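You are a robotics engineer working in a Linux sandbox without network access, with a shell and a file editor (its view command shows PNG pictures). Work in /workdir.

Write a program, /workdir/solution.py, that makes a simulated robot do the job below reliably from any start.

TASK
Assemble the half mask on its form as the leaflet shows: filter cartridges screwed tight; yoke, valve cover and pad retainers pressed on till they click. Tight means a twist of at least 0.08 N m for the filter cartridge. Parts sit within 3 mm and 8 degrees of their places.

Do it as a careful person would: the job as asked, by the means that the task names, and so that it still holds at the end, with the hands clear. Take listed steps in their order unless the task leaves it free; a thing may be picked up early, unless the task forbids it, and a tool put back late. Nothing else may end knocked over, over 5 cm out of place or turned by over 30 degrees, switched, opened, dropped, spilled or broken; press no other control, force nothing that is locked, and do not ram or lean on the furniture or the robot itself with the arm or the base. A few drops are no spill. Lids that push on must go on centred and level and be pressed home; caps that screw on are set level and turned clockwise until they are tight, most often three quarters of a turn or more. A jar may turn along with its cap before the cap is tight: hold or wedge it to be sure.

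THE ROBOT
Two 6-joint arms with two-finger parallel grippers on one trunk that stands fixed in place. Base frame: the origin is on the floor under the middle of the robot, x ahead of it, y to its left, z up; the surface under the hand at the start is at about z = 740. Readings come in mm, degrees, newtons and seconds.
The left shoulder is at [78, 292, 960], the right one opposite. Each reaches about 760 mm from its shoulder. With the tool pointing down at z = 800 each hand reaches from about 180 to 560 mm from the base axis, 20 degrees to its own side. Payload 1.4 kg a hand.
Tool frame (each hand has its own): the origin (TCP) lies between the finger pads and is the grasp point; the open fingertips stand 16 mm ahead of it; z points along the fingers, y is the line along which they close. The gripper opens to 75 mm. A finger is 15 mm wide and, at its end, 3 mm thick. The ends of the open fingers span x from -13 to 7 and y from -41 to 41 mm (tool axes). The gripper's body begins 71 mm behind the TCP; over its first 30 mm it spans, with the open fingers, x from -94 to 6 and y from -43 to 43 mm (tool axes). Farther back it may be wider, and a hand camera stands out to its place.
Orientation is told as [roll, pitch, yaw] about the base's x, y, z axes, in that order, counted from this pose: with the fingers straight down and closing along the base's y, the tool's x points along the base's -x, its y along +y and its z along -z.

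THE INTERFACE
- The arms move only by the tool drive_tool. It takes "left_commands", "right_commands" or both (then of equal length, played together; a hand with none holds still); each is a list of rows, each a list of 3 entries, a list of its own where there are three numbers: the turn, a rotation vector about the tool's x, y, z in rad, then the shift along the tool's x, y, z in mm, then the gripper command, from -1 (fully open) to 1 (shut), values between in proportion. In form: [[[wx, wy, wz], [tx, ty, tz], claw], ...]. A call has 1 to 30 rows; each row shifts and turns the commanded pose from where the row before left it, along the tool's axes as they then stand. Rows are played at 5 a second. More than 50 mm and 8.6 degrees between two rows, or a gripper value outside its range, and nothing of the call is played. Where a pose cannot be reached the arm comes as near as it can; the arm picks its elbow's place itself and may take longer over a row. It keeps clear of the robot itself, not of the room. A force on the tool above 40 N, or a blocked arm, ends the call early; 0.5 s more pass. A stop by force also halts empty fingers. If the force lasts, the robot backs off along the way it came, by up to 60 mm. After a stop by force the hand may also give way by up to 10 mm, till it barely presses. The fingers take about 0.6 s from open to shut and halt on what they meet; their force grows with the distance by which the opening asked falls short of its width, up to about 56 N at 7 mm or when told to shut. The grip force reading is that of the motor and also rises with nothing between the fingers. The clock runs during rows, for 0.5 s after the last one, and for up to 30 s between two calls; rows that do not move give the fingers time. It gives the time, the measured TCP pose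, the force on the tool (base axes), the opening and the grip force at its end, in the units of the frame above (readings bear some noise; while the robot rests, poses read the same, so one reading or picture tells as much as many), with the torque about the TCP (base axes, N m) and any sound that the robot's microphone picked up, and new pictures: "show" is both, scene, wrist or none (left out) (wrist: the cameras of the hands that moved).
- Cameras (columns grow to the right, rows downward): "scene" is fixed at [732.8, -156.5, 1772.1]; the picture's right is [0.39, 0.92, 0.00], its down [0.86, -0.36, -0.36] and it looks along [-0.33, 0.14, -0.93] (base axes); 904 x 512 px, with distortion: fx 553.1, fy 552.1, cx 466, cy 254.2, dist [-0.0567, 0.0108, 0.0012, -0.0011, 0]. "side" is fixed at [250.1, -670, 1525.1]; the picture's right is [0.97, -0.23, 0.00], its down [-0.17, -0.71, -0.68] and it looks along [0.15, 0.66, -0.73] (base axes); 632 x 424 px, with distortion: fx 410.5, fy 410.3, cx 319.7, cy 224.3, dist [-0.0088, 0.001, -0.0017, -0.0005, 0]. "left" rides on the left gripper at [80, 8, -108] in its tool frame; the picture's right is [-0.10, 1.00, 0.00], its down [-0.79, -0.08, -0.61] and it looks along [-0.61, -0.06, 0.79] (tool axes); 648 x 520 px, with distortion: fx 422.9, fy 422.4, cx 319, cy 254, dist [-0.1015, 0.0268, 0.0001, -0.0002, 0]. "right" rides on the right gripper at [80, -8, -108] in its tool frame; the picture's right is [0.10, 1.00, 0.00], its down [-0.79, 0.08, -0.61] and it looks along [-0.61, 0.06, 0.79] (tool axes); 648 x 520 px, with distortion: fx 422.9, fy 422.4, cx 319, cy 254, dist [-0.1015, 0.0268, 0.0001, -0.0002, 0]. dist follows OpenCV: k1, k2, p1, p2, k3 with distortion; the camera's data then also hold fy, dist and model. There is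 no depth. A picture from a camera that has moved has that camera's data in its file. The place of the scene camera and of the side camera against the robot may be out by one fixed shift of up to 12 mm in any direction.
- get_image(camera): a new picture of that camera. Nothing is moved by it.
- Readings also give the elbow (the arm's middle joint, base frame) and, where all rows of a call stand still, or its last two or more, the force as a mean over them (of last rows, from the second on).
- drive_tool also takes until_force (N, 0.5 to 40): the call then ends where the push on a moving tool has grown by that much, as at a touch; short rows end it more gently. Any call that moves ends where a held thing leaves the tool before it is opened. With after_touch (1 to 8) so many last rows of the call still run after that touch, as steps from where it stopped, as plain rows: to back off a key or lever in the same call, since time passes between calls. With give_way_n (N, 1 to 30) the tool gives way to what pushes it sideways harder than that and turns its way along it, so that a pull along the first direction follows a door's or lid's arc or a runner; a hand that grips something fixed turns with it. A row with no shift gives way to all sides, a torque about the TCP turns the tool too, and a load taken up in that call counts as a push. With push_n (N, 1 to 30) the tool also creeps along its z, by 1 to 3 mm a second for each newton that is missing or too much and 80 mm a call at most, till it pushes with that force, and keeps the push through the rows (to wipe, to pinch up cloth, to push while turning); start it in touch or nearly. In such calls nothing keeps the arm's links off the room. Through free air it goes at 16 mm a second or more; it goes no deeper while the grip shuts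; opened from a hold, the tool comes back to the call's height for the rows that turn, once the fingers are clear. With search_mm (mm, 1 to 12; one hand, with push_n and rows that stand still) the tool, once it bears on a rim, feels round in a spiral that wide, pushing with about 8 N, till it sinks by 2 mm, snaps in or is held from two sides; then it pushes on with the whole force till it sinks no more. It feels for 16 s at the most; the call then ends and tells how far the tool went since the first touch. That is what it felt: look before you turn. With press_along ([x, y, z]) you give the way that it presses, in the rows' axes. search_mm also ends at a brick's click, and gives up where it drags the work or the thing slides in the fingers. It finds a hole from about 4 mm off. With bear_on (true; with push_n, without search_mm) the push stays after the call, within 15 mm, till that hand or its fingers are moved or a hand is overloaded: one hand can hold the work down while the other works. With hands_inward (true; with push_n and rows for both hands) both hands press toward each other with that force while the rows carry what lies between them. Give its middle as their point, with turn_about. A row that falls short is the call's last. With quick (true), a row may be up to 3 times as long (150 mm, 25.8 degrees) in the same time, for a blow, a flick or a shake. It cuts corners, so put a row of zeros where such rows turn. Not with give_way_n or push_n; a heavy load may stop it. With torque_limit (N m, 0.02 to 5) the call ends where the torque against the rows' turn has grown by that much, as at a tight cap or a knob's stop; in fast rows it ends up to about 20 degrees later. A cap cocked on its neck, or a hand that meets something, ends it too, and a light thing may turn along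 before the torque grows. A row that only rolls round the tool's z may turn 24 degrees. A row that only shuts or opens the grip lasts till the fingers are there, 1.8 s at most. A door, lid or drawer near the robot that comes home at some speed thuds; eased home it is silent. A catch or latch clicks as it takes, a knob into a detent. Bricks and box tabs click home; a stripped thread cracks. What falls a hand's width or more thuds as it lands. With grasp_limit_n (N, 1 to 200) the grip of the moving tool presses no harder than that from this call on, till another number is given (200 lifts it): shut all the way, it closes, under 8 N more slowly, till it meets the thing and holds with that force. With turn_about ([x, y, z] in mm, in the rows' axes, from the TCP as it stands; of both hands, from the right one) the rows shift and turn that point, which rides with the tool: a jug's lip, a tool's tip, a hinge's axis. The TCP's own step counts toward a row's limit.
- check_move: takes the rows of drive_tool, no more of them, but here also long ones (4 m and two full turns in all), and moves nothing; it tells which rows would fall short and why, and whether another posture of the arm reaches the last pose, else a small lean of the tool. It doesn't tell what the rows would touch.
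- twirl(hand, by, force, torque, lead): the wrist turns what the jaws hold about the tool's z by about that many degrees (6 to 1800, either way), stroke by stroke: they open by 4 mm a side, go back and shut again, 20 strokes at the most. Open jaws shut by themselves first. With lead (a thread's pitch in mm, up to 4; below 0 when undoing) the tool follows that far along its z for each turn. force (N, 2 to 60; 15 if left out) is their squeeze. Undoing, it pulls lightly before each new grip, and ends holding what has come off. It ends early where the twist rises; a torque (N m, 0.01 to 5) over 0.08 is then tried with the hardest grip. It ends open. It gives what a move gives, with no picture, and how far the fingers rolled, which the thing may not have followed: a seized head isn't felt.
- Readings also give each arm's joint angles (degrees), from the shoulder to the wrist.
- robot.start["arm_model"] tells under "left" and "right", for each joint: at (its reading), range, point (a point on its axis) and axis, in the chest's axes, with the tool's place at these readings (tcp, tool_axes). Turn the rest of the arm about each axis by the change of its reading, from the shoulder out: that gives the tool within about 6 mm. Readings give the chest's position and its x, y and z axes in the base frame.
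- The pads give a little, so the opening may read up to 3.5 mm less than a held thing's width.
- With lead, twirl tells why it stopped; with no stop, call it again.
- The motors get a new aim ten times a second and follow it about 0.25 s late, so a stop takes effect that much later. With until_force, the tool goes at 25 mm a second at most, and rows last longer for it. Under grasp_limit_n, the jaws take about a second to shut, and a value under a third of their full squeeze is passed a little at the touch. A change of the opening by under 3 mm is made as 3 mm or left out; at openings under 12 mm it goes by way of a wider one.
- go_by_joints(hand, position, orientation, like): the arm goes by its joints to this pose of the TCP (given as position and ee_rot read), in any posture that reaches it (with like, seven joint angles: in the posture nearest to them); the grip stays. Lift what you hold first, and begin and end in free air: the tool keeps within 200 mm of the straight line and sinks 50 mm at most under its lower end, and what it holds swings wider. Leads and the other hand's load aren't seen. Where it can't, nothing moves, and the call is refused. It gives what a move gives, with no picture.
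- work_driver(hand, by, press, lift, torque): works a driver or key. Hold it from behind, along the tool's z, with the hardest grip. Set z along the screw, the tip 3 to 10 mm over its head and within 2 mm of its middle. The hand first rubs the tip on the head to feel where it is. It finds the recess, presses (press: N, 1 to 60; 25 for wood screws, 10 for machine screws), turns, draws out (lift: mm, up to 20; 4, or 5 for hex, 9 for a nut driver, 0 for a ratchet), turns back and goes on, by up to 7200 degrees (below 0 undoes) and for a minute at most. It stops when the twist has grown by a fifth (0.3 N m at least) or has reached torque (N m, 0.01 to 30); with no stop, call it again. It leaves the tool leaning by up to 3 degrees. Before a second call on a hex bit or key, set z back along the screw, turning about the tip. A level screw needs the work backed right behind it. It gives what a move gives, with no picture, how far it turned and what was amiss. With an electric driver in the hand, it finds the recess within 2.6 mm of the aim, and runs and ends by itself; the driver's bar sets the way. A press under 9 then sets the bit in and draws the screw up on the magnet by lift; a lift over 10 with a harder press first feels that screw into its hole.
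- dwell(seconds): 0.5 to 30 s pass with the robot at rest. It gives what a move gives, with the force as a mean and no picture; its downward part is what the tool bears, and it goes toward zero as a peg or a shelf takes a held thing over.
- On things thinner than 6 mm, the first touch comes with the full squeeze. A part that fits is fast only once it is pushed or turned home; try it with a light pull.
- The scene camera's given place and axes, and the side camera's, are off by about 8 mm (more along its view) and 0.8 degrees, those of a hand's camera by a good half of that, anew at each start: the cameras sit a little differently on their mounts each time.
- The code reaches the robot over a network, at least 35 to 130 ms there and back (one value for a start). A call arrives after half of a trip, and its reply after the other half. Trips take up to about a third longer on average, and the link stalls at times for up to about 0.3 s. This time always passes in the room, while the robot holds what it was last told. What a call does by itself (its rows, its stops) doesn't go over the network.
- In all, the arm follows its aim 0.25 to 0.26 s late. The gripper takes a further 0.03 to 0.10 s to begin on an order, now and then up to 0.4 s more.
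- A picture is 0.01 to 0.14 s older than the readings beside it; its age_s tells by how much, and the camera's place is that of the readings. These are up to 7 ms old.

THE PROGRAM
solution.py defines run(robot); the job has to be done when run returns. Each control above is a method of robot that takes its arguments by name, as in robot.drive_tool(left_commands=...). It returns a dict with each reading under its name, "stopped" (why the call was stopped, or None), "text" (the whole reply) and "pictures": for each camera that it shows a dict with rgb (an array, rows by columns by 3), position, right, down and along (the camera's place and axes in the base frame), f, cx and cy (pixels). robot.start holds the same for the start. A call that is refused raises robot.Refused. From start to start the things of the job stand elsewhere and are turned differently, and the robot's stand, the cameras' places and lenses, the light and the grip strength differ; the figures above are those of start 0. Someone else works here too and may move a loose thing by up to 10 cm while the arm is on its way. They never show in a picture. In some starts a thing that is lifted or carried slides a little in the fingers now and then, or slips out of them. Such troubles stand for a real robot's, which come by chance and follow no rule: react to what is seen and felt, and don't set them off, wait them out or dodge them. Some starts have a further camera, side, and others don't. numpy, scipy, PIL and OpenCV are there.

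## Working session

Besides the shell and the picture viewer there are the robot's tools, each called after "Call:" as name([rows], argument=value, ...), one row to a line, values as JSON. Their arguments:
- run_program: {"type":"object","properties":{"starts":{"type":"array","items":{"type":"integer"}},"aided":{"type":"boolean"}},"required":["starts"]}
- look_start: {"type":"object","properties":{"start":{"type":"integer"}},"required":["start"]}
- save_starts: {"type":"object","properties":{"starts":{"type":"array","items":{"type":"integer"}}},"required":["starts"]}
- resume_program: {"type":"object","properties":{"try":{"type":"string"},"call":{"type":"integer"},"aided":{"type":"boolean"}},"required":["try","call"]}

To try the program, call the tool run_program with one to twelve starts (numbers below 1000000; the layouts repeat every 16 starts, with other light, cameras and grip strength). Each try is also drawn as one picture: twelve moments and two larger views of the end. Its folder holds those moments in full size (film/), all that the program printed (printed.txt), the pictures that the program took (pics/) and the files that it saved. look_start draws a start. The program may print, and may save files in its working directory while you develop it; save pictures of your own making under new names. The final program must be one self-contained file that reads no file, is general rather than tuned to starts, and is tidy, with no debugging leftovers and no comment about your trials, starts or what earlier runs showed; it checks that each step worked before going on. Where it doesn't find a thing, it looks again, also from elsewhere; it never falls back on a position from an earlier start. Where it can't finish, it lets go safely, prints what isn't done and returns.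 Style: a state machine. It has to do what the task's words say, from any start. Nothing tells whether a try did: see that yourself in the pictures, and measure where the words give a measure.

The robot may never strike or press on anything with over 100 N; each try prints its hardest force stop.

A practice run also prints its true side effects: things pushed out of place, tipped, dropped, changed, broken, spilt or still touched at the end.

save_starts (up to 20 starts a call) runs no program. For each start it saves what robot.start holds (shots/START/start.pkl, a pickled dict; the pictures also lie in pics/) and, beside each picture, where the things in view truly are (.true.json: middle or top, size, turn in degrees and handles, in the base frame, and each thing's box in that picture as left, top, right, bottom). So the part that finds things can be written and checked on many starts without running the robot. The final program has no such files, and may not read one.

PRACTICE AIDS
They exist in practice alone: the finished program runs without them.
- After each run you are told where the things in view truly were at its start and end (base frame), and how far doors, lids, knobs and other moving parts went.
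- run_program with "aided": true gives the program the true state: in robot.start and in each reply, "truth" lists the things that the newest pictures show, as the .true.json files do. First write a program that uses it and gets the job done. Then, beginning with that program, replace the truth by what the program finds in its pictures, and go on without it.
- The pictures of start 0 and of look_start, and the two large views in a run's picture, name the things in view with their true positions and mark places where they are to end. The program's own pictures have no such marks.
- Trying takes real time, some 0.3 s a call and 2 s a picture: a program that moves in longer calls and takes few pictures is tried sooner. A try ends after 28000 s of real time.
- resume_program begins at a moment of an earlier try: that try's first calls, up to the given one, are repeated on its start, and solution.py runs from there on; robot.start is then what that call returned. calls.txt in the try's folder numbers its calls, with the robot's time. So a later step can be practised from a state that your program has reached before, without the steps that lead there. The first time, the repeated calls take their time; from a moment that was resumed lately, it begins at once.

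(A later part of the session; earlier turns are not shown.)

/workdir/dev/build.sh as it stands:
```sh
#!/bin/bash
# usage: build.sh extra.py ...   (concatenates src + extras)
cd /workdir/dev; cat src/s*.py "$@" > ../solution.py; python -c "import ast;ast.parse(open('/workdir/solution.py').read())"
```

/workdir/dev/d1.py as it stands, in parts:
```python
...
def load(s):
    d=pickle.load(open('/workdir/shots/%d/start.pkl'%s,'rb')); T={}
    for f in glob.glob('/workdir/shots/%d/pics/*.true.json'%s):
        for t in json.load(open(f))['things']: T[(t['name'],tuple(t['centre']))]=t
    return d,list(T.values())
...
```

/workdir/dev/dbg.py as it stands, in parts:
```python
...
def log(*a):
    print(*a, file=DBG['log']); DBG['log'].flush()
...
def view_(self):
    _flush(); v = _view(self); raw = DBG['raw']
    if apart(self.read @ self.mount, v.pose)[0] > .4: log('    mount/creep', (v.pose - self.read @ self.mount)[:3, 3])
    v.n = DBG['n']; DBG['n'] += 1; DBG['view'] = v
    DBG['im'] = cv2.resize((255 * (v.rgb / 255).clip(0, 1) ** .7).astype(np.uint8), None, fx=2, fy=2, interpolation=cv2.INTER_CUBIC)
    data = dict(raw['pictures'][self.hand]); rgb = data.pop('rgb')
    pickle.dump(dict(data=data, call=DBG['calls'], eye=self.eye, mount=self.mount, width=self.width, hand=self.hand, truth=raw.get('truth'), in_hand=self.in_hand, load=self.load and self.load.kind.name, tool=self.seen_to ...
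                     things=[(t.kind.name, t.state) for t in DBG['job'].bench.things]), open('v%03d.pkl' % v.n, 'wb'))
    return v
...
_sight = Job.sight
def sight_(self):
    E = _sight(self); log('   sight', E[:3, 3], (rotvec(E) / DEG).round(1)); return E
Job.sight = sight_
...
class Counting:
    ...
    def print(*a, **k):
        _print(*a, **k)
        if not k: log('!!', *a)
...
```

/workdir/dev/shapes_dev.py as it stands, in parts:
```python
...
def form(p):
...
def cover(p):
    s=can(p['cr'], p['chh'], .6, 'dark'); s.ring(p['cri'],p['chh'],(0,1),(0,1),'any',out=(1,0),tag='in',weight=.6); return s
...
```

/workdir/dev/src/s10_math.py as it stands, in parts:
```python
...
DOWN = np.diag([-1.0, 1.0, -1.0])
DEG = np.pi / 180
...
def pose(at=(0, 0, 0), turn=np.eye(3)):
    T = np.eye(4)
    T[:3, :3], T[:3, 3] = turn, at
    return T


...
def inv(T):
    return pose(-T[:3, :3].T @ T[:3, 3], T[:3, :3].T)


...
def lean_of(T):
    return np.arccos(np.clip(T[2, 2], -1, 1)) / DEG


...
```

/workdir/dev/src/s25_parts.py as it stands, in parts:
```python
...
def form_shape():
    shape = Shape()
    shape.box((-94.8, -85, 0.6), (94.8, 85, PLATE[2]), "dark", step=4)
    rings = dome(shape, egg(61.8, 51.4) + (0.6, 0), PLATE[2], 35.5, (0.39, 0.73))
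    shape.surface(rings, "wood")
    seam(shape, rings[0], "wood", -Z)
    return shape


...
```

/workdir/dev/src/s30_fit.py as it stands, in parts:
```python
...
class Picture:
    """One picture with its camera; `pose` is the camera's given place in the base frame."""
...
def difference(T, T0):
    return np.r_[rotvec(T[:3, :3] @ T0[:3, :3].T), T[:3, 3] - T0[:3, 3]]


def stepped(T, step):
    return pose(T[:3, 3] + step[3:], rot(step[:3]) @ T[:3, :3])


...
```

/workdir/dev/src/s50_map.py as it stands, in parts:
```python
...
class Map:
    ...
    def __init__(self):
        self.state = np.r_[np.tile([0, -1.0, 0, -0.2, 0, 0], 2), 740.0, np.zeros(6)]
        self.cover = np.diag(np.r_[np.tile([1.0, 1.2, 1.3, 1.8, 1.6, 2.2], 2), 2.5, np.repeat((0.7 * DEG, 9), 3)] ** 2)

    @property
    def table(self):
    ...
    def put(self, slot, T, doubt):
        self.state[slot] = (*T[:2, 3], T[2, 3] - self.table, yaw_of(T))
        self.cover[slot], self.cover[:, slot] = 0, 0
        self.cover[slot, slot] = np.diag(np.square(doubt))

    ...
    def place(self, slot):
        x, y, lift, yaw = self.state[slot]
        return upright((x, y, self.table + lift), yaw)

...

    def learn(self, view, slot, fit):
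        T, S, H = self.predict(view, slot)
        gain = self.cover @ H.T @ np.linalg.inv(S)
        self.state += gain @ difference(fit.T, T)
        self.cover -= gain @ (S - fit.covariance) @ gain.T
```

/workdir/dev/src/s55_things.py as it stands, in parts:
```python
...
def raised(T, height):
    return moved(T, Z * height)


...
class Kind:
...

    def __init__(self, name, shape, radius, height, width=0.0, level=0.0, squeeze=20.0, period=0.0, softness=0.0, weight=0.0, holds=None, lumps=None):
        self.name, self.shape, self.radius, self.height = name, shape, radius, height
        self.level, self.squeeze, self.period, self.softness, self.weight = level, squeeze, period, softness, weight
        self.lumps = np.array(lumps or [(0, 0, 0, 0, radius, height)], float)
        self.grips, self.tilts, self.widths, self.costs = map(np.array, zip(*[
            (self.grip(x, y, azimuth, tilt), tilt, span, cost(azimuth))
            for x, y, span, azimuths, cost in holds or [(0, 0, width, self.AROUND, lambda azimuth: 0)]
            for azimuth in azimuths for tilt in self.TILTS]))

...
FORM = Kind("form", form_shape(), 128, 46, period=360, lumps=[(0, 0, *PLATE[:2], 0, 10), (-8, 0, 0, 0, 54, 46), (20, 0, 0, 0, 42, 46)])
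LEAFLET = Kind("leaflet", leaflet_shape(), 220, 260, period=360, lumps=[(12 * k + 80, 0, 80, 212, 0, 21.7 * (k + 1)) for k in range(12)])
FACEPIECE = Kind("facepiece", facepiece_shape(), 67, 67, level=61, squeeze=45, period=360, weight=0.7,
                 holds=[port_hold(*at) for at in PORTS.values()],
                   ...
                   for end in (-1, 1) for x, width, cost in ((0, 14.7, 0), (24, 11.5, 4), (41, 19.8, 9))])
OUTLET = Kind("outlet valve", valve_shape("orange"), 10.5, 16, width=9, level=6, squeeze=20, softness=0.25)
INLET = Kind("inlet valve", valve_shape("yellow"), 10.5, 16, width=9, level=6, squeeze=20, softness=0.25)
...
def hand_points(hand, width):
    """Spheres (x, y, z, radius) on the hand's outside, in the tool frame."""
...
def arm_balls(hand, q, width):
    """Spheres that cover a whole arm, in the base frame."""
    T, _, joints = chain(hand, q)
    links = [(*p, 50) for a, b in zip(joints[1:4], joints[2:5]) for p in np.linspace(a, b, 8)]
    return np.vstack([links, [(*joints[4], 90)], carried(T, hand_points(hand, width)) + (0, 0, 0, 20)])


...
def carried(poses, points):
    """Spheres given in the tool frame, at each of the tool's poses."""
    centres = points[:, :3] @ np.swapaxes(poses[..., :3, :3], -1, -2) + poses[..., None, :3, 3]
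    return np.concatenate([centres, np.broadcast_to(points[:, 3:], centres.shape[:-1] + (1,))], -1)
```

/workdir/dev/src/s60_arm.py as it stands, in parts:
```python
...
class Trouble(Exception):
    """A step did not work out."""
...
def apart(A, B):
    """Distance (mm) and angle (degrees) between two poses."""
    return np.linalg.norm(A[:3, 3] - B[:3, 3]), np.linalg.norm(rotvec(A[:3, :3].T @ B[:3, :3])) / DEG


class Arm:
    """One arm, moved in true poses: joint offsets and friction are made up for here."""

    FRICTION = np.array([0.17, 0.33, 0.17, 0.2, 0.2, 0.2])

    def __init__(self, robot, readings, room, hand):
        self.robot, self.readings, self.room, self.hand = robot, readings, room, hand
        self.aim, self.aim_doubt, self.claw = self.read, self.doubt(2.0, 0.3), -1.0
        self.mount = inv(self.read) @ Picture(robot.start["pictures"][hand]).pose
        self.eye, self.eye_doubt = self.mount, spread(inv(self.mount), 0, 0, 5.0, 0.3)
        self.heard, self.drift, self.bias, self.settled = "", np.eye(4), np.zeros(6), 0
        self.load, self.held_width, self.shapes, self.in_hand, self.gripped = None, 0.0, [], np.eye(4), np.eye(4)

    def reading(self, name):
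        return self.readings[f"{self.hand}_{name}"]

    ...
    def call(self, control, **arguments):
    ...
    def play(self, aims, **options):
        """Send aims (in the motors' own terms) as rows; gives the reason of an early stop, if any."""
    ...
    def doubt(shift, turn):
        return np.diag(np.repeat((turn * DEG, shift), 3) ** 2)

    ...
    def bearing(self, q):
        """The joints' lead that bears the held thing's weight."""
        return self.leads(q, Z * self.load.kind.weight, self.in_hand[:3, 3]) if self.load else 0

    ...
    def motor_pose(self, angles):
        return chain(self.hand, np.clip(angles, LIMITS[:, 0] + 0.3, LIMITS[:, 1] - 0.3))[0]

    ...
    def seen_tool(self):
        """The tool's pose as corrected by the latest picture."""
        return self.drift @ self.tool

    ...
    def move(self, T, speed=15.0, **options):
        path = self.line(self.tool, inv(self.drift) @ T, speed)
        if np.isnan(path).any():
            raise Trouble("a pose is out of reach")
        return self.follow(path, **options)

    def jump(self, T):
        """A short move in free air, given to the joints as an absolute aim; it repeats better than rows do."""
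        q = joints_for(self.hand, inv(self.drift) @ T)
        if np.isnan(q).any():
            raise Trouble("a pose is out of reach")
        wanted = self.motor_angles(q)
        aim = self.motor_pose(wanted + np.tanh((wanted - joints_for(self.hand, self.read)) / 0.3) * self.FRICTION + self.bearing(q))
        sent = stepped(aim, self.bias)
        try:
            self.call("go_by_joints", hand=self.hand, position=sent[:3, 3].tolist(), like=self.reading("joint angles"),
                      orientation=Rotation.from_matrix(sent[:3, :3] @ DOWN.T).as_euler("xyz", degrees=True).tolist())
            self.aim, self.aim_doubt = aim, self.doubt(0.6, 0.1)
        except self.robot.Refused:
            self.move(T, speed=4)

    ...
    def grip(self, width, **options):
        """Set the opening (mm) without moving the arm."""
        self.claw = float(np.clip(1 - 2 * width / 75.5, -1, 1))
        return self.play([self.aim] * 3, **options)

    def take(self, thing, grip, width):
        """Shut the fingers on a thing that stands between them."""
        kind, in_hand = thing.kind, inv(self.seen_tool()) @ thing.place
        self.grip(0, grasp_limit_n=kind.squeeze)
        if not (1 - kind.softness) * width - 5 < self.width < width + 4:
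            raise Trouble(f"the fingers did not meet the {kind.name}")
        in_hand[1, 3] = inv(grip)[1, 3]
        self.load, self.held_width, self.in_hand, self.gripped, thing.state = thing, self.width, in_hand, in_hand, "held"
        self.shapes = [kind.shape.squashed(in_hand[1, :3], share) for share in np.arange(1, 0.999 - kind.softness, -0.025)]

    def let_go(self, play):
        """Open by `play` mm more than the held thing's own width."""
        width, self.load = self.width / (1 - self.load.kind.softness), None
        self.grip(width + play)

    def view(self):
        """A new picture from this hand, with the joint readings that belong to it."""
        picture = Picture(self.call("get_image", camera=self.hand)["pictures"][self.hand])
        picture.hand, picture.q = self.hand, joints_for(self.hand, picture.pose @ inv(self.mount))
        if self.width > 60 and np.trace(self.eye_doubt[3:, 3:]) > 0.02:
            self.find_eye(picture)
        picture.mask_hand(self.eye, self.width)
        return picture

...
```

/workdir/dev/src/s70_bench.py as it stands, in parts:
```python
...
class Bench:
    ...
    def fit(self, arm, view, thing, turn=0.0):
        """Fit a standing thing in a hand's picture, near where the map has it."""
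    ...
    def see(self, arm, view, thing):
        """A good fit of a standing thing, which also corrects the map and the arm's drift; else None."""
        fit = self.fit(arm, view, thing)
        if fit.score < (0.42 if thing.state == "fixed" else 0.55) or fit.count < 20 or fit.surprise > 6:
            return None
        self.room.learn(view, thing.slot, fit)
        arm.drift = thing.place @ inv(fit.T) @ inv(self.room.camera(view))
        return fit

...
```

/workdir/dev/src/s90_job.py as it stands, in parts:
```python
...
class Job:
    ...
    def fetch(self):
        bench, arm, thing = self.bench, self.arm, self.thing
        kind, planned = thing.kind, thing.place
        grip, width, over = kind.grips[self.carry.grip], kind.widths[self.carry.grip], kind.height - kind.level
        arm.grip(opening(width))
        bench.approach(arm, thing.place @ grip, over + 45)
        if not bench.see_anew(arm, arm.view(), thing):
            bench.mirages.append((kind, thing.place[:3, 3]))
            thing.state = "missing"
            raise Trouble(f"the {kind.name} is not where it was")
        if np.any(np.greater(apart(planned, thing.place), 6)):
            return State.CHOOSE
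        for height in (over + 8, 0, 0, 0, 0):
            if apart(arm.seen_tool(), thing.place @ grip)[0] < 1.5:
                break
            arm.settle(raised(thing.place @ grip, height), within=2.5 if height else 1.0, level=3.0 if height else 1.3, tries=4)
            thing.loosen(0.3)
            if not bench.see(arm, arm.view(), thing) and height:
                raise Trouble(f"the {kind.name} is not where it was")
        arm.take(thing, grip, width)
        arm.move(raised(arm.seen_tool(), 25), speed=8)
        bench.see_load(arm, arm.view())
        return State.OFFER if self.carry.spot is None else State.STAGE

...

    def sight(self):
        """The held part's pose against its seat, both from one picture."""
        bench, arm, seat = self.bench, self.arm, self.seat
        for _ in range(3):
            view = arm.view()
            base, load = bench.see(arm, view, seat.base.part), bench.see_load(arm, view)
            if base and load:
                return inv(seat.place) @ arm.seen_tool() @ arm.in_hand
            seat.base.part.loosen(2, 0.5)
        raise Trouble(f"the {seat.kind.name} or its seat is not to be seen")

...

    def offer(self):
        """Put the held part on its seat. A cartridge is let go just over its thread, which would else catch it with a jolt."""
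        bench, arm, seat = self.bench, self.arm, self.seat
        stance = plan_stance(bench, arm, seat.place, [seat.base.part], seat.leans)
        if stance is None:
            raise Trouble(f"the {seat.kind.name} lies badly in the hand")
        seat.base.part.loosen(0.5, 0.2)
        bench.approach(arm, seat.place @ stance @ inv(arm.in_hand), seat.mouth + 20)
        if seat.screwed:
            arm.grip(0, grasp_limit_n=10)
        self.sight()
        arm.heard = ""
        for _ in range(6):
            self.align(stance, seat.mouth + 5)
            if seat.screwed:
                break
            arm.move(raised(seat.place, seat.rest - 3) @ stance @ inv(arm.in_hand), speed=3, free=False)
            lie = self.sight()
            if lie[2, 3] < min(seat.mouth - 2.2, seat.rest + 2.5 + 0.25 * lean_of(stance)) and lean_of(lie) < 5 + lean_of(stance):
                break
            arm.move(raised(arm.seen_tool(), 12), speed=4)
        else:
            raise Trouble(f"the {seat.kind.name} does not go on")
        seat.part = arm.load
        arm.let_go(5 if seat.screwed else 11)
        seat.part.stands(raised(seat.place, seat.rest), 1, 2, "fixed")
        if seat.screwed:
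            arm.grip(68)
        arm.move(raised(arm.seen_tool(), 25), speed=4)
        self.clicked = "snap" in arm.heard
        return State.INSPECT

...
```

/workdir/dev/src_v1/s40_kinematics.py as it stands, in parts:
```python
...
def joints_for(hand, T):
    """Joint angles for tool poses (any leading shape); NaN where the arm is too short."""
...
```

```bash
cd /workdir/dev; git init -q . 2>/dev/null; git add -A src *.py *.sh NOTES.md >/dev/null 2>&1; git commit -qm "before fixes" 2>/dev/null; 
python - <<'E'
import re
def sub(f,a,b,n=1):
    s=open(f).read(); assert s.count(a)>=1,(f,a); open(f,'w').write(s.replace(a,b) if n==0 else s.replace(a,b,n))
A='src/s60_arm.py'
sub(A,'''        self.mount = inv(self.read) @ Picture(robot.start["pictures"][hand]).pose
''','''        self.mount, self.views = inv(self.read) @ Picture(robot.start["pictures"][hand]).pose, 1
''')
sub(A,'''        """Set the opening (mm) without moving the arm."""
        self.claw = float(np.clip(1 - 2 * width / 75.5, -1, 1))
        return self.play([self.aim] * 3, **options)
''','''        """Set the opening (mm), with the aim right where the arm is, so that it stays put."""
        self.claw, now = float(np.clip(1 - 2 * width / 75.5, -1, 1)), joints_for(self.hand, self.read)
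        return self.play([self.motor_pose(now + self.bearing(now))] * 3, **options)

    def feel_for_seat(self):
        """Let the held part, which bears on a rim, feel round for its way down."""
        self.play([self.aim] * 3, push_n=6, search_mm=3, press_along=(-Z @ self.seen_tool()[:3, :3]).tolist())
        self.aim, self.aim_doubt = self.read, self.doubt(10.0, 2.0)
        self.jump(self.seen_tool())
''')
sub(A,'''raise Trouble(f"the fingers did not meet the {kind.name}")''','''raise Trouble(f"the fingers met the {kind.name} badly, at {self.width:.0f} mm")''')
sub(A,'''        """A new picture from this hand, with the joint readings that belong to it."""
        picture = Picture(self.call("get_image", camera=self.hand)["pictures"][self.hand])
        picture.hand, picture.q = self.hand, joints_for(self.hand, picture.pose @ inv(self.mount))
''','''        """A new picture from this hand. Its camera's place is steadier than the pose reading, and replaces it."""
        picture = Picture(self.call("get_image", camera=self.hand)["pictures"][self.hand])
        self.views += 1
        self.mount = stepped(self.mount, difference(inv(self.read) @ picture.pose, self.mount) / self.views)
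        read = picture.pose @ inv(self.mount)
        self.readings.update({self.hand + "_position": read[:3, 3], self.hand + "_ee_rot": angles_of(read)})
        picture.hand, picture.q = self.hand, joints_for(self.hand, read)
''')
sub(A,'''            self.call("go_by_joints", hand=self.hand, position=sent[:3, 3].tolist(), like=self.reading("joint angles"),
                      orientation=Rotation.from_matrix(sent[:3, :3] @ DOWN.T).as_euler("xyz", degrees=True).tolist())
''','''            self.call("go_by_joints", hand=self.hand, position=sent[:3, 3].tolist(), orientation=angles_of(sent),
                      like=self.reading("joint angles"))
''')
sub(A,'''class Arm:
''','''def angles_of(T):
    """A tool's roll, pitch and yaw, as the robot tells them."""
    return Rotation.from_matrix(T[:3, :3] @ DOWN.T).as_euler("xyz", degrees=True).tolist()


class Arm:
''')
M='src/s50_map.py'
sub(M,'''np.repeat((0.7 * DEG, 9), 3)] ** 2)
''','''np.repeat((0.7 * DEG, 9), 3)] ** 2)
        self.vantages = {}
''')
sub(M,'''    def learn(self, view, slot, fit):
        T, S, H''','''    def learn(self, view, slot, fit):
        """Take in a fit, unless it is one more of a well known thing from the same place."""
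        if np.linalg.norm(view.pose[:3, 3] - self.vantages.get(slot.start, 0)) < 30 and self.cover[slot, slot][0, 0] < 4:
            return
        self.vantages[slot.start] = view.pose[:3, 3]
        T, S, H''')
sub('src/s25_parts.py','"dark", step=4)','"dark", step=2.5)')
T='src/s55_things.py'
sub(T,'level=61, squeeze=45,','level=63, ledge=7, squeeze=45,')
sub(T,'level=0.0, squeeze=20.0,','level=0.0, ledge=0.0, squeeze=20.0,')
sub(T,'self.name, self.shape, self.radius, self.height = name, shape, radius, height','self.name, self.shape, self.radius, self.height, self.ledge = name, shape, radius, height, ledge')
sub(T,'width=9, level=6,','width=9, level=8,',0)
sub(T,'''carried(T, hand_points(hand, width)) + (0, 0, 0, 20)])''','''carried(T, hand_points(hand, width)) + (0, 0, 0, 30)])''')
J='src/s90_job.py'
sub(J,'''        arm.take(thing, grip, width)
''','''        if kind.ledge:
            arm.grip(width + 3)
            arm.move(raised(thing.place @ grip, -kind.ledge), speed=2, free=False)
        arm.take(thing, grip, width)
''')
sub(J,'''    def sight(self):
        """The held part's pose against its seat, both from one picture."""''','''    def sight(self, sunk=False):
        """The held part's pose against its seat, both from one picture. A sunk part may be hidden, and so may the form."""''')
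sub(J,'''            if base and load:
                return inv(seat.place)''','''            if (base or seat.base.kind is FORM) and (load or sunk):
                return inv(seat.place)''')
sub(J,'''            arm.move(raised(seat.place, seat.rest - 3) @ stance @ inv(arm.in_hand), speed=3, free=False)
            lie = self.sight()
            if lie[2, 3] < min(seat.mouth - 2.2, seat.rest + 2.5 + 0.25 * lean_of(stance)) and lean_of(lie) < 5 + lean_of(stance):
                break
''','''            if self.lower(stance):
                break
''')
sub(J,'''    def offer(self):''','''    def lower(self, stance):
        """Come down on the seat; tells whether the part went in. One that snaps on may feel for its way."""
        arm, seat = self.arm, self.seat
        sunk = min(seat.mouth - 2.0, seat.rest + 4 + 0.25 * lean_of(stance))
        arm.move(raised(seat.place, seat.rest - 2.5) @ stance @ inv(arm.in_hand), speed=3, free=False)
        lie = self.sight(sunk=True)
        if lie[2, 3] > sunk and seat.span:
            arm.feel_for_seat()
            lie = self.sight(sunk=True)
            if sunk < lie[2, 3] < seat.mouth - 2:
                arm.move(raised(arm.seen_tool(), seat.rest - lie[2, 3]), speed=2, free=False)
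                lie = self.sight(sunk=True)
        return lie[2, 3] < sunk

    def offer(self):''')
sub(J,'arm.let_go(5 if seat.screwed else 11)','arm.let_go(5 if seat.screwed or seat.kind.softness else 11)')
sub('dbg.py',"def sight_(self):\n    E = _sight(self);","def sight_(self, **k):\n    E = _sight(self, **k);")
sub('dbg.py',"    if apart(self.read @ self.mount, v.pose)[0] > .4: log('    mount/creep', (v.pose - self.read @ self.mount)[:3, 3])\n","")
E
grep -n "get_image" -m3 /workdir/runs/041_start2/calls.txt; grep -c "mount/creep" /workdir/runs/041_start2/log.txt; python - <<'E'
import pickle
s=pickle.load(open('/workdir/shots/0/start.pkl','rb')); print(s.keys())
E
sed -n 1,40p /workdir/runs/042_start2/log.txt | cut -c1-220
```

```text
3:3 8.2 s get_image
6:6 18.9 s get_image
10:10 31.5 s get_image
64
dict_keys(['stopped', 'text', 't', 'left_position', 'left_ee_rot', 'left_force', 'left_wrist_torque', 'left_grip_width', 'left_finger_force', 'left_joint angles', 'left_elbow', 'right_position', 'right_ee_rot', 'right_force', 'right_wrist_torque', 'right_grip_width', 'right_finger_force', 'right_joint angles', 'right_elbow', 'chest position', 'chest axes', 'pictures', 'arm_model'])
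    v000 see facepiece OK s 0.77 n 596 sur 1.7 at [ 543.4 -127.6  750.5] -1.0 drift [-1.2 -0.5 -0.1]
    v000 load yoke OK s 0.75 n 178 sur 0.7 moved [ 0.   0.  -0.1] [-0.   0.  -0.1] w 14.0
   sight [-1.26  3.06 25.92] [-7.3  0.4  0.2]
CREEP [ 0.1 -0.7  1.2] [ 0.4 -0.3  1.6] [-0.7 -0.4 -0.3] [-0.7 -0.4 -0.3] [ 0.  -0.  -0.1]
CREEP [-0.6 -0.5 -0.5] [ 0.  -0.  -0.1] [-0.5 -0.8 -0.3] [-0.5 -0.8 -0.3] [ 0. -0. -0.]
CREEP [-0.5 -0.8  0.3] [0.  0.  0.1] [-0.6 -0.6 -0. ] [-0.6 -0.6 -0. ] [0. 0. 0.]
CREEP [-0.9  0.  -0. ] [ 0. -0. -0.] [-0.7 -0.4  0.1] [-0.8 -0.4  0.1] [-0. -0. -0.]
CREEP [-0.4 -0.2 -0.3] [ 0.2 -0.  -0.2] [-0.4 -0.2 -0.2] [-0.4 -0.2 -0.2] [-0.  -0.  -0.1]
CREEP [-0.1 -1.2 -0.2] [ 0.2 -0.3 -0. ] [-0.5 -0.4 -0.3] [-0.5 -0.4 -0.3] [0. 0. 0.]
CREEP [-0.4 -0.6  0.1] [ 0.1 -0.2  0.1] [-0.5 -0.3 -0.1] [-0.5 -0.3 -0.1] [0. 0. 0.]
CREEP [-0.4 -0.3 -0.2] [0.  0.  0.1] [-0.4 -0.3 -0.4] [-0.5 -0.3 -0.4] [-0.  -0.  -0.1]
      settle True 4 [0.5 0.2 0.4]
    mount/creep [ 0.08  0.91 -0.13]
    v001 see facepiece OK s 0.74 n 582 sur 1.5 at [ 543.5 -127.3  750.5] -1.0 drift [-0.8 -1.   0.4]
    v001 load yoke OK s 0.78 n 177 sur 0.8 moved [ 0.   0.  -0.1] [ 0.  0. -0.] w 14.0
   sight [ 0.54 -0.8  16.06] [-8.2 -0.  -0.1]
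      settle True 4 [0.1 0.2 0. ]
    mount/creep [0.32 0.51 0.32]
    v002 see facepiece OK s 0.72 n 579 sur 1.2 at [ 543.5 -127.2  750.6] -1.0 drift [-0.4 -1.1  0.3]
    v002 load yoke OK s 0.77 n 178 sur 0.8 moved [-0. -0.  0.] [-0.  0.  0.] w 14.0
   sight [ 1.14 -0.41 15.09] [-8. -0. -0.]
    mount/creep [0.27 0.23 0.37]
    v003 see facepiece OK s 0.73 n 562 sur 1.3 at [ 543.5 -127.1  750.5] -1.1 drift [-0.1 -1.3  0.5]
    v003 load yoke OK s 0.77 n 178 sur 0.8 moved [ 0.  -0.  -0.1] [0. 0. 0.] w 14.0
   sight [ 1.51 -1.23 10.15] [-8.2 -0.  -0.1]
  t=447 c279 STOPPED stopped in row 3 (right hand): it sank and bears again, or is held from two sides; the commanded pose is now the measured one
  t=447 c279 reply {'the right tool went since the first touch': [-1.7, -1.2, -5.0], 'stopped in row 3 (right hand)': 'it sank and bears again, or is held from two sides; the commanded pose is now the measured one'}
SEARCH (1.2, 0) stopped in row 3 (right hand): it sank and bears again, or is held from two sides; the commanded pose is now the measured one 10.599999999999966 [3.8, 0.8, 3.1]
    mount/creep [0.36 0.46 0.08]
    v004 see facepiece OK s 0.73 n 533 sur 1.2 at [ 543.4 -127.   750.5] -1.1 drift [ 0.1 -1.5  0.2]
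    v004 load yoke OK s 0.75 n 178 sur 0.8 moved [-0.1  0.1  0.1] [-0.3  0.   0.1] w 14.0
   sight [-0.65  0.21  5.16] [-5.9  1.6 -1.7]
masfac:553,-120,783/-90/0 stryok:594,-120,813/-92/6 lea:797,-77,873/-91/0
    mount/creep [0.51 0.33 0.34]
    v005 see facepiece OK s 0.77 n 613 sur 0.8 at [ 543.3 -127.   750.5] -1.1 drift [-0.3 -0.6 -0.5]
    v005 load yoke OK s 0.75 n 178 sur 0.8 moved [-0. -0. -0.] [ 0.1 -0.  -0. ] w 14.0
   sight [-0.41  1.25 23.22] [-5.8  1.5 -1.7]
      settle True 4 [-0.1  0.1  0.6]
    mount/creep [0.27 0.43 0.17]
    v006 see facepiece OK s 0.74 n 580 sur 1.2 at [ 543.3 -127.   750.4] -1.1 drift [0.1 1.3 0.2]
```

```bash
cd /workdir/runs; grep -h -B1 "measure" 041_*/log.txt | grep -v "^--" | cut -c1-120 | head -70
```

```text
    v055 see facepiece OK s 0.75 n 633 sur 1.1 at [554.2 -26.7 746.4] -0.5 drift [0.6 0.1 0.6]
   measure facepiece [-0.57  0.36  0.64]
    v064 see yoke OK s 0.78 n 207 sur 0.5 at [595.9 -27.6 796.5] 89.5 drift [-0.4  0.2 -0.5]
   measure yoke [ 0.12 -0.16  1.5 ]
    v067 see yoke OK s 0.78 n 280 sur 0.8 at [596.  -27.8 797. ] 89.7 drift [-0.4  0.4 -0.3]
   measure yoke [ 0.12 -0.17  0.18]
    v028 see facepiece OK s 0.74 n 621 sur 1.6 at [ 543.  -127.8  750. ] -0.8 drift [0.8 0.2 0.4]
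   measure facepiece [-1.93 -1.06  1.52]
    v076 see yoke OK s 0.83 n 241 sur 1.6 at [ 583.9 -128.   805.4] 90.4 drift [-0.4 -0.1 -1.1]
   measure yoke [-0.34  0.06  1.79]
    v079 see yoke OK s 0.85 n 269 sur 1.0 at [ 584.  -127.8  804.4] 89.9 drift [-0.2 -0.4 -0.4]
   measure yoke [0.07 0.01 0.14]
    v089 see outlet valve OK s 0.44 n 60 sur 1.3 at [ 503.1 -125.9  814.6] 0.0 drift [-0.6 -1.2 -0.6]
   measure outlet valve [ 2.52  3.01 -0.24]
    v090 see outlet valve OK s 0.49 n 56 sur 1.5 at [ 502.8 -126.8  814.8] 0.0 drift [-0.8 -1.3 -0.7]
   measure outlet valve [1.8  2.66 0.35]
    v091 see outlet valve OK s 0.62 n 60 sur 1.8 at [ 502.3 -127.1  815.1] 0.0 drift [-0.5 -1.9 -1. ]
   measure outlet valve [1.28 2.66 0.73]
    v092 see outlet valve OK s 0.55 n 54 sur 1.6 at [ 502.7 -127.9  815.3] 0.0 drift [-1.2 -0.8 -1.2]
   measure outlet valve [2.27 1.09 0.73]
    v023 see facepiece OK s 0.76 n 612 sur 0.8 at [ 563.7 -106.   750.5] 1.4 drift [0.3 0.4 0.6]
   measure facepiece [ 0.35 -0.12  0.59]
    v040 see yoke OK s 0.74 n 244 sur 0.5 at [ 604.9 -104.2  802.6] 92.0 drift [-0.1 -0.5 -0.4]
   measure yoke [-0.   -0.28  1.29]
    v043 see yoke OK s 0.85 n 268 sur 0.5 at [ 605.5 -104.   802.3] 91.5 drift [-0.2 -0.2 -0. ]
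   measure yoke [ 0.04 -0.1   0.03]
    v047 see outlet valve OK s 0.86 n 69 sur 1.0 at [518.3 272.9 738. ] 0.0 drift [0.9 0.5 1.3]
  t=333 c209 STOPPED stopped in row 1 (left hand): the force on the tool passed its limit at 40 N (the readings are from
  t=333 c209 reply {'stopped in row 1 (left hand)': 'the force on the tool passed its limit at 40 N (the readings are fr
    v053 see outlet valve OK s 0.77 n 47 sur 0.6 at [ 524.6 -106.8  811.5] 0.0 drift [-0.3  0.3 -0.9]
   measure outlet valve [ 0.95 -0.32  0.27]
    v062 see inlet valve OK s 0.77 n 41 sur 0.5 at [564.5 -66.2 811.1] 0.0 drift [-0.1  0.7  0.2]
   measure inlet valve [-0.11 -0.5  -0.04]
    v077 see inlet valve OK s 0.37 n 67 sur 2.4 at [ 569.8 -145.3  813.7] 0.0 drift [-4.  -1.4 -6.4]
   measure inlet valve None
    v078 see inlet valve FAIL s 0.35 n 57 sur 3.0 at [ 566.9 -146.5  811.5] 0.0 drift [0. 0. 0.]
   measure inlet valve None
    v079 see inlet valve OK s 0.47 n 38 sur 0.7 at [ 567.  -146.2  811.7] 0.0 drift [-0.2 -0.6 -0.7]
   measure inlet valve None
    v080 see inlet valve OK s 0.47 n 64 sur 4.2 at [ 568.8 -143.5  812.4] 0.0 drift [-1.2 -5.1 -2.3]
   measure inlet valve None
    v013 see facepiece OK s 0.76 n 639 sur 0.6 at [553.9 170.3 748.4] -0.6 drift [ 0.1  0.3 -0.3]
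   measure facepiece [-0.5  -0.19  0.75]
    v025 see yoke OK s 0.75 n 248 sur 0.6 at [594.8 169.7 801.1] 89.3 drift [-0.4  0.4 -0.6]
   measure yoke [-0.19 -0.63  1.35]
    v028 see yoke OK s 0.86 n 270 sur 0.6 at [594.3 169.9 800.7] 90.0 drift [ 0.1  0.  -0. ]
   measure yoke [-0.05 -0.01  0.16]
    v036 see outlet valve OK s 0.66 n 63 sur 1.2 at [514.8 170.2 810.7] 0.0 drift [-0.8  0.4 -0.3]
   measure outlet valve [ 1.52 -0.5   0.17]
    v046 see inlet valve OK s 0.77 n 54 sur 0.5 at [556.  211.1 810.6] 0.0 drift [-0.3 -0.6 -0.3]
   measure inlet valve [0.29 0.7  0.37]
    v054 see inlet valve FAIL s 0.30 n 36 sur 1.2 at [555.5 130.5 810.2] 0.0 drift [-0.2 -0.3 -0.3]
   measure inlet valve None
    v055 see inlet valve FAIL s 0.38 n 40 sur 0.5 at [555.5 130.5 810.2] 0.0 drift [0. 0. 0.]
   measure inlet valve None
    v056 see inlet valve FAIL s 0.34 n 62 sur 3.1 at [555.5 130.5 810.2] 0.0 drift [0. 0. 0.]
   measure inlet valve None
    v057 see inlet valve FAIL s 0.23 n 63 sur 2.1 at [555.5 130.5 810.2] 0.0 drift [0. 0. 0.]
   measure inlet valve None
```

```bash
cd /workdir/dev; cat > sub.py <<'E'
def sub(f,a,b,n=1):
    s=open(f).read(); assert s.count(a)>=1,(f,a); open(f,'w').write(s.replace(a,b) if n==0 else s.replace(a,b,n))
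A,B,J,P,T,S,M,F,PT=['src/'+n+'.py' for n in 's60_arm s70_bench s90_job s80_plan s55_things s65_search s50_map s30_fit s25_parts'.split()]
E
python - <<'E'
from sub import *
sub(A,'''        self.claw, now = float(np.clip(1 - 2 * width / 75.5, -1, 1)), joints_for(self.hand, self.read)
        return self.play([self.motor_pose(now + self.bearing(now))] * 3, **options)
''','''        self.claw = float(np.clip(1 - 2 * width / 75.5, -1, 1))
        for _ in range(3):
            now = joints_for(self.hand, self.read)
            if not self.play([self.motor_pose(now + self.bearing(now))] * 3, **options):
                break
''')
sub(B,'(0.42 if thing.state == "fixed" else 0.55) or fit.count < 20','(0.42 if thing.state == "fixed" and thing.kind.radius > 25 else 0.55) or fit.count < 20')
E
cat > cfg.py <<'E'
STOP_AFTER = lambda job: sum(s.troubles for s in job.seats) > 6
E
./build.sh dbg.py cfg.py; grep -n "force on the tool passed" -B6 -A3 ../runs/041_start3/log.txt | cut -c1-400
```

```text
169-    v045 see outlet valve OK s 0.84 n 68 sur 1.3 at [518.7 273.6 738.9] 0.0 drift [1.  0.8 1.5]
170-      settle False 4 [ 0.8 -1.8  0.9]
171-    mount/creep [-0.32 -0.26 -0.07]
172-    v046 see outlet valve OK s 0.83 n 69 sur 1.3 at [518.5 273.1 738.4] 0.0 drift [1.1 0.8 1.5]
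173-      settle True 1 [0.  0.  0.4]
174-    v047 see outlet valve OK s 0.86 n 69 sur 1.0 at [518.3 272.9 738. ] 0.0 drift [0.9 0.5 1.3]
175:  t=333 c209 STOPPED stopped in row 1 (left hand): the force on the tool passed its limit at 40 N (the readings are from after the stop); the commanded pose is now the measured one
176:  t=333 c209 reply {'stopped in row 1 (left hand)': 'the force on the tool passed its limit at 40 N (the readings are from after the stop); the commanded pose is now the measured one'}
177-    mount/creep [ 0.27 -0.12  0.46]
178-    v048 load outlet valve OK s 0.86 n 39 sur 2.3 moved [-1.4 -0.1 -0.7] [-0.3  0.4  0.2] w 6.7
179-== c211 t336 wall 241 cpu 30 OFFER outlet valve left | masfac:555,-120,783/-90/0 outval:520,256,771/156/0 stryok:596,-120,808/90/0
```

Call:
run_program(starts=[0,2,3,5,6,7], aided=true)

```text
start 0: the program ran to its end; ended at 355 s after 221 calls; force stops 0; side effects: hm valve out is still touched; picture: runs/043_start0/film.png
truly, at the start (base frame, mm): mask facepiece middle [589.0, 153.0, 773.0], turned -89.0 degrees; inlet valve middle [447.0, 154.0, 748.0], turned 134.0 degrees; inlet valve middle [475.0, 327.0, 748.0], turned -105.0 degrees; outlet valve middle [601.0, 334.0, 748.0], turned -16.0 degrees; dust pad middle [479.0, -238.0, 745.0], turned -161.0 degrees; dust pad middle [655.0, -242.0, 745.0], turned -25.0 degrees; valve cover middle [478.0, 404.0, 752.0], turned -105.0 degrees; strap yoke middle [436.0, 254.0, 746.0], turned 157.0 degrees; filter cartridge middle [302.0, 35.0, 758.0], turned 129.0 degrees; pad retainer middle [370.0, -371.0, 747.0], turned -13.0 degrees; filter cartridge middle [318.0, -79.0, 758.0], turned 15.0 degrees; pad retainer middle [554.0, -184.0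, 747.0], turned 179.0 degrees
truly, at the end (base frame, mm): mask facepiece middle [554.0, -21.0, 783.0], turned -90.0 degrees; inlet valve middle [447.0, 154.0, 748.0], turned 134.0 degrees; inlet valve middle [475.0, 327.0, 748.0], turned -105.0 degrees; outlet valve middle [662.0, 397.0, 748.0], turned -29.0 degrees; dust pad middle [479.0, -238.0, 745.0], turned -161.0 degrees; dust pad middle [655.0, -242.0, 745.0], turned -25.0 degrees; valve cover middle [478.0, 404.0, 752.0], turned -105.0 degrees; strap yoke middle [595.0, -21.0, 808.0], turned 90.0 degrees; filter cartridge middle [302.0, 35.0, 758.0], turned 129.0 degrees; pad retainer middle [370.0, -371.0, 747.0], turned -13.0 degrees; filter cartridge middle [318.0, -79.0, 758.0], turned 15.0 degrees; pad retainer middle [554.0, -184.0, 747.0], turned 179.0 degrees; leaflet middle [795.0, 97.0, 873.0], turned -88.0 degrees; yellow wedge middle [493.0, -609.0, 753.0], turned 180.0 degrees
FETCH: the fingers met the outlet valve badly, at 17 mm
FETCH: the fingers met the outlet valve badly, at 17 mm
FETCH: the fingers met the outlet valve badly, at 14 mm
FETCH: the outlet valve slipped out of the fingers
FETCH: the outlet valve is not where it was
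FETCH: the fingers met the outlet valve badly, at 14 mm
FETCH: the fingers met the outlet valve badly, at 17 mm

start 2: the program ran to its end; ended at 523 s after 305 calls; force stops 0; side effects: hm valve out is still touched; picture: runs/043_start2/film.png
truly, at the start (base frame, mm): mask facepiece middle [633.0, 300.0, 773.0], turned 149.0 degrees; inlet valve middle [327.0, 161.0, 748.0], turned -161.0 degrees; inlet valve middle [446.0, 60.0, 748.0], turned 131.0 degrees; outlet valve middle [335.0, -32.0, 748.0], turned -93.0 degrees; dust pad middle [288.0, -360.0, 745.0], turned -158.0 degrees; dust pad middle [359.0, -157.0, 745.0], turned -48.0 degrees; valve cover middle [373.0, 268.0, 752.0], turned 112.0 degrees; strap yoke middle [429.0, -10.0, 746.0], turned -168.0 degrees; filter cartridge middle [326.0, -487.0, 758.0], turned -140.0 degrees; pad retainer middle [625.0, -466.0, 747.0], turned -179.0 degrees; filter cartridge middle [360.0, -580.0, 758.0], turned -178.0 degrees; pad retainer middle [575.0, -328.0, 747.0], turned 55.0 degrees
truly, at the end (base frame, mm): mask facepiece middle [554.0, -120.0, 783.0], turned -90.0 degrees; inlet valve middle [327.0, 161.0, 748.0], turned -161.0 degrees; inlet valve middle [446.0, 60.0, 748.0], turned 131.0 degrees; outlet valve middle [335.0, -32.0, 748.0], turned -93.0 degrees; dust pad middle [288.0, -360.0, 745.0], turned -158.0 degrees; dust pad middle [359.0, -157.0, 745.0], turned -48.0 degrees; valve cover middle [373.0, 268.0, 752.0], turned 112.0 degrees; strap yoke middle [595.0, -120.0, 808.0], turned -92.0 degrees; filter cartridge middle [326.0, -487.0, 758.0], turned -140.0 degrees; pad retainer middle [625.0, -466.0, 747.0], turned -179.0 degrees; filter cartridge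 middle [360.0, -580.0, 758.0], turned -178.0 degrees; pad retainer middle [575.0, -328.0, 747.0], turned 55.0 degrees
FETCH: the yoke is not where it was
FETCH: the fingers met the outlet valve badly, at 17 mm
FETCH: the fingers met the outlet valve badly, at 16 mm
FETCH: the fingers met the outlet valve badly, at 14 mm
FETCH: the fingers met the outlet valve badly, at 14 mm
FETCH: the fingers met the outlet valve badly, at 17 mm
FETCH: the fingers met the outlet valve badly, at 17 mm

start 3: the program crashed; ended at 660 s after 453 calls; force stops 0; side effects: hm filter r is still touched; picture: runs/043_start3/film.png
truly, at the start (base frame, mm): mask facepiece middle [572.0, 56.0, 773.0], turned -156.0 degrees; inlet valve middle [638.0, 265.0, 748.0], turned 142.0 degrees; inlet valve middle [495.0, -227.0, 748.0], turned 132.0 degrees; outlet valve middle [521.0, 258.0, 748.0], turned 155.0 degrees; dust pad middle [389.0, -171.0, 745.0], turned -22.0 degrees; dust pad middle [330.0, -295.0, 745.0], turned -136.0 degrees; valve cover middle [322.0, 153.0, 752.0], turned 65.0 degrees; strap yoke middle [683.0, 183.0, 746.0], turned -162.0 degrees; filter cartridge middle [571.0, -432.0, 758.0], turned -112.0 degrees; pad retainer middle [513.0, -299.0, 747.0], turned 121.0 degrees; filter cartridge middle [368.0, -75.0, 758.0], turned -174.0 degrees; pad retainer middle [729.0, -427.0, 747.0], turned -69.0 degrees; yellow wedge middle [493.0, -709.0, 753.0], turned 180.0 degrees
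truly, at the end (base frame, mm): mask facepiece middle [554.0, -121.0, 784.0], turned -89.0 degrees; inlet valve middle [556.0, -161.0, 820.0], turned 76.0 degrees; inlet valve middle [555.0, -80.0, 820.0], turned -127.0 degrees; outlet valve middle [514.0, -120.0, 820.0], turned 114.0 degrees; dust pad middle [389.0, -171.0, 745.0], turned -22.0 degrees; dust pad middle [330.0, -295.0, 745.0], turned -136.0 degrees; valve cover middle [514.0, -121.0, 821.0], turned 27.0 degrees; strap yoke middle [595.0, -120.0, 808.0], turned 90.0 degrees; filter cartridge middle [571.0, -432.0, 758.0], turned -112.0 degrees; pad retainer middle [513.0, -299.0, 747.0], turned 121.0 degrees; filter cartridge middle [555.0, -81.0, 832.0], turned 168.0 degrees; pad retainer middle [729.0, -427.0, 747.0], turned -69.0 degrees; leaflet middle [821.0, -82.0, 873.0], turned -78.0 degrees
FETCH: the inlet valve slipped out of the fingers
Traceback (most recent call last):
  File "solution.py", line 2051, in run
    try: job.step()
         ~~~~~~~~^^
  File "solution.py", line 1650, in step
    self.state = getattr(self, self.state.name.lower())()
                 ~~~~~~~~~~~~~~~~~~~~~~~~~~~~~~~~~~~~~~^^
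  File "solution.py", line 1902, in screw
    angle, stop = stroke()
                  ~~~~~~^^
  File "solution.py", line 1882, in stroke
    if abs(arm.width - part.kind.width + 1.5) > 5:
                       ^^^^^^^^^^^^^^^
AttributeError: 'Kind' object has no attribute 'width'. Did you mean: 'widths'?

start 5: the program ran to its end; ended at 315 s after 201 calls; force stops 0; side effects: hm valve out is still touched; picture: runs/043_start5/film.png
truly, at the start (base frame, mm): mask facepiece middle [326.0, 177.0, 773.0], turned -85.0 degrees; inlet valve middle [362.0, 288.0, 748.0], turned 16.0 degrees; inlet valve middle [475.0, 474.0, 748.0], turned -10.0 degrees; outlet valve middle [266.0, 282.0, 748.0], turned 108.0 degrees; dust pad middle [441.0, 37.0, 745.0], turned -65.0 degrees; dust pad middle [491.0, -53.0, 745.0], turned 95.0 degrees; valve cover middle [630.0, 423.0, 752.0], turned -81.0 degrees; strap yoke middle [540.0, 315.0, 746.0], turned 8.0 degrees; filter cartridge middle [618.0, 11.0, 758.0], turned -122.0 degrees; pad retainer middle [422.0, -255.0, 747.0], turned -45.0 degrees; filter cartridge middle [328.0, 55.0, 758.0], turned 41.0 degrees; pad retainer middle [566.0, -236.0, 747.0], turned 31.0 degrees; yellow wedge middle [493.0, -409.0, 753.0], turned 180.0 degrees; red wedge middle [475.0, -522.0, 753.0], turned -3.0 degrees; red wedge middle [590.0, -409.0, 753.0], turned 0.0 degrees; yellow wedge middle [493.0, -635.0, 753.0], turned -177.0 degrees
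truly, at the end (base frame, mm): mask facepiece middle [554.0, 180.0, 783.0], turned -90.0 degrees; inlet valve middle [362.0, 288.0, 748.0], turned 16.0 degrees; inlet valve middle [475.0, 474.0, 748.0], turned -10.0 degrees; outlet valve middle [267.0, 282.0, 748.0], turned 108.0 degrees; dust pad middle [441.0, 37.0, 745.0], turned -65.0 degrees; dust pad middle [491.0, -53.0, 745.0], turned 95.0 degrees; valve cover middle [630.0, 423.0, 752.0], turned -81.0 degrees; strap yoke middle [595.0, 180.0, 808.0], turned -90.0 degrees; filter cartridge middle [618.0, 11.0, 758.0], turned -122.0 degrees; pad retainer middle [422.0, -255.0, 747.0], turned -45.0 degrees; filter cartridge middle [328.0, 55.0, 758.0], turned 41.0 degrees; pad retainer middle [566.0, -236.0, 747.0], turned 31.0 degrees; yellow wedge middle [493.0, -409.0, 753.0], turned 180.0 degrees; red wedge middle [475.0, -522.0, 753.0], turned -3.0 degrees; yellow wedge middle [493.0, -635.0, 753.0], turned -177.0 degrees; red wedge middle [590.0, -409.0, 753.0], turned 0.0 degrees
FETCH: the fingers met the outlet valve badly, at 18 mm
FETCH: the fingers met the outlet valve badly, at 14 mm
FETCH: the fingers met the outlet valve badly, at 14 mm
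FETCH: the fingers met the outlet valve badly, at 14 mm
FETCH: the fingers met the outlet valve badly, at 18 mm
FETCH: the fingers met the outlet valve badly, at 15 mm
FETCH: the fingers met the outlet valve badly, at 14 mm

start 6: the program crashed; ended at 479 s after 350 calls; force stops 0; side effects: hm filter r is still touched; picture: runs/043_start6/film.png
truly, at the start (base frame, mm): mask facepiece middle [584.0, 98.0, 773.0], turned -93.0 degrees; inlet valve middle [474.0, 23.0, 748.0], turned 118.0 degrees; inlet valve middle [416.0, 12.0, 748.0], turned -50.0 degrees; outlet valve middle [517.0, 232.0, 748.0], turned 135.0 degrees; dust pad middle [379.0, -85.0, 745.0], turned 36.0 degrees; dust pad middle [336.0, -224.0, 745.0], turned -86.0 degrees; valve cover middle [344.0, -3.0, 752.0], turned 90.0 degrees; strap yoke middle [325.0, 112.0, 746.0], turned -60.0 degrees; filter cartridge middle [470.0, -255.0, 758.0], turned -6.0 degrees; pad retainer middle [241.0, -309.0, 747.0], turned 74.0 degrees; filter cartridge middle [478.0, -375.0, 758.0], turned 152.0 degrees; pad retainer middle [597.0, -337.0, 747.0], turned 102.0 degrees
truly, at the end (base frame, mm): mask facepiece middle [554.0, -121.0, 784.0], turned -90.0 degrees; inlet valve middle [556.0, -81.0, 820.0], turned 99.0 degrees; inlet valve middle [557.0, -161.0, 820.0], turned -74.0 degrees; outlet valve middle [515.0, -121.0, 820.0], turned 101.0 degrees; dust pad middle [379.0, -85.0, 745.0], turned 36.0 degrees; dust pad middle [336.0, -224.0, 745.0], turned -86.0 degrees; valve cover middle [514.0, -121.0, 821.0], turned 73.0 degrees; strap yoke middle [595.0, -120.0, 808.0], turned -89.0 degrees; filter cartridge middle [470.0, -255.0, 758.0], turned -6.0 degrees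; pad retainer middle [241.0, -309.0, 747.0], turned 74.0 degrees; filter cartridge middle [556.0, -81.0, 832.0], turned 174.0 degrees; pad retainer middle [597.0, -337.0, 747.0], turned 102.0 degrees; leaflet middle [833.0, -218.0, 873.0], turned -98.0 degrees
FETCH: the inlet valve slipped out of the fingers
Traceback (most recent call last):
  File "solution.py", line 2051, in run
    try: job.step()
         ~~~~~~~~^^
  File "solution.py", line 1650, in step
    self.state = getattr(self, self.state.name.lower())()
                 ~~~~~~~~~~~~~~~~~~~~~~~~~~~~~~~~~~~~~~^^
  File "solution.py", line 1902, in screw
    angle, stop = stroke()
                  ~~~~~~^^
  File "solution.py", line 1882, in stroke
    if abs(arm.width - part.kind.width + 1.5) > 5:
                       ^^^^^^^^^^^^^^^
AttributeError: 'Kind' object has no attribute 'width'. Did you mean: 'widths'?

start 7: the program ran to its end; ended at 589 s after 347 calls; force stops 0; side effects: hm valve r is still touched; picture: runs/043_start7/film.png
truly, at the start (base frame, mm): mask facepiece middle [614.0, 17.0, 773.0], turned 180.0 degrees; inlet valve middle [453.0, 62.0, 748.0], turned -72.0 degrees; inlet valve middle [404.0, -163.0, 748.0], turned -98.0 degrees; outlet valve middle [460.0, 116.0, 748.0], turned -98.0 degrees; dust pad middle [378.0, -573.0, 745.0], turned 83.0 degrees; dust pad middle [476.0, -323.0, 745.0], turned 143.0 degrees; valve cover middle [387.0, 79.0, 752.0], turned -154.0 degrees; strap yoke middle [710.0, 213.0, 746.0], turned 143.0 degrees; filter cartridge middle [431.0, -15.0, 758.0], turned -99.0 degrees; pad retainer middle [395.0, -411.0, 747.0], turned 106.0 degrees; filter cartridge middle [388.0, -266.0, 758.0], turned 74.0 degrees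; pad retainer middle [653.0, -435.0, 747.0], turned 107.0 degrees
truly, at the end (base frame, mm): mask facepiece middle [554.0, -171.0, 783.0], turned -90.0 degrees; inlet valve middle [453.0, 62.0, 748.0], turned -72.0 degrees; inlet valve middle [405.0, -164.0, 748.0], turned -99.0 degrees; outlet valve middle [513.0, -171.0, 820.0], turned -126.0 degrees; dust pad middle [378.0, -573.0, 745.0], turned 83.0 degrees; dust pad middle [476.0, -323.0, 745.0], turned 143.0 degrees; valve cover middle [387.0, 79.0, 752.0], turned -154.0 degrees; strap yoke middle [595.0, -171.0, 808.0], turned 90.0 degrees; filter cartridge middle [431.0, -15.0, 758.0], turned -99.0 degrees; pad retainer middle [395.0, -411.0, 747.0], turned 106.0 degrees; filter cartridge middle [388.0, -266.0, 758.0], turned 74.0 degrees; pad retainer middle [653.0, -435.0, 747.0], turned 107.0 degrees; leaflet middle [814.0, -106.0, 873.0], turned -85.0 degrees
FETCH: the arm was stopped: stopped in row 5 (left hand): the arm was blocked; the commanded pose is now the measured one
SURVEY: the arm was stopped: stopped in row 4 (left hand): the arm was blocked; the commanded pose is now the measured one
FETCH: the fingers met the outlet valve badly, at 17 mm
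FETCH: the fingers met the outlet valve badly, at 17 mm
FETCH: the fingers met the outlet valve badly, at 16 mm
FETCH: the fingers met the inlet valve badly, at 13 mm
FETCH: the fingers met the inlet valve badly, at 16 mm
```

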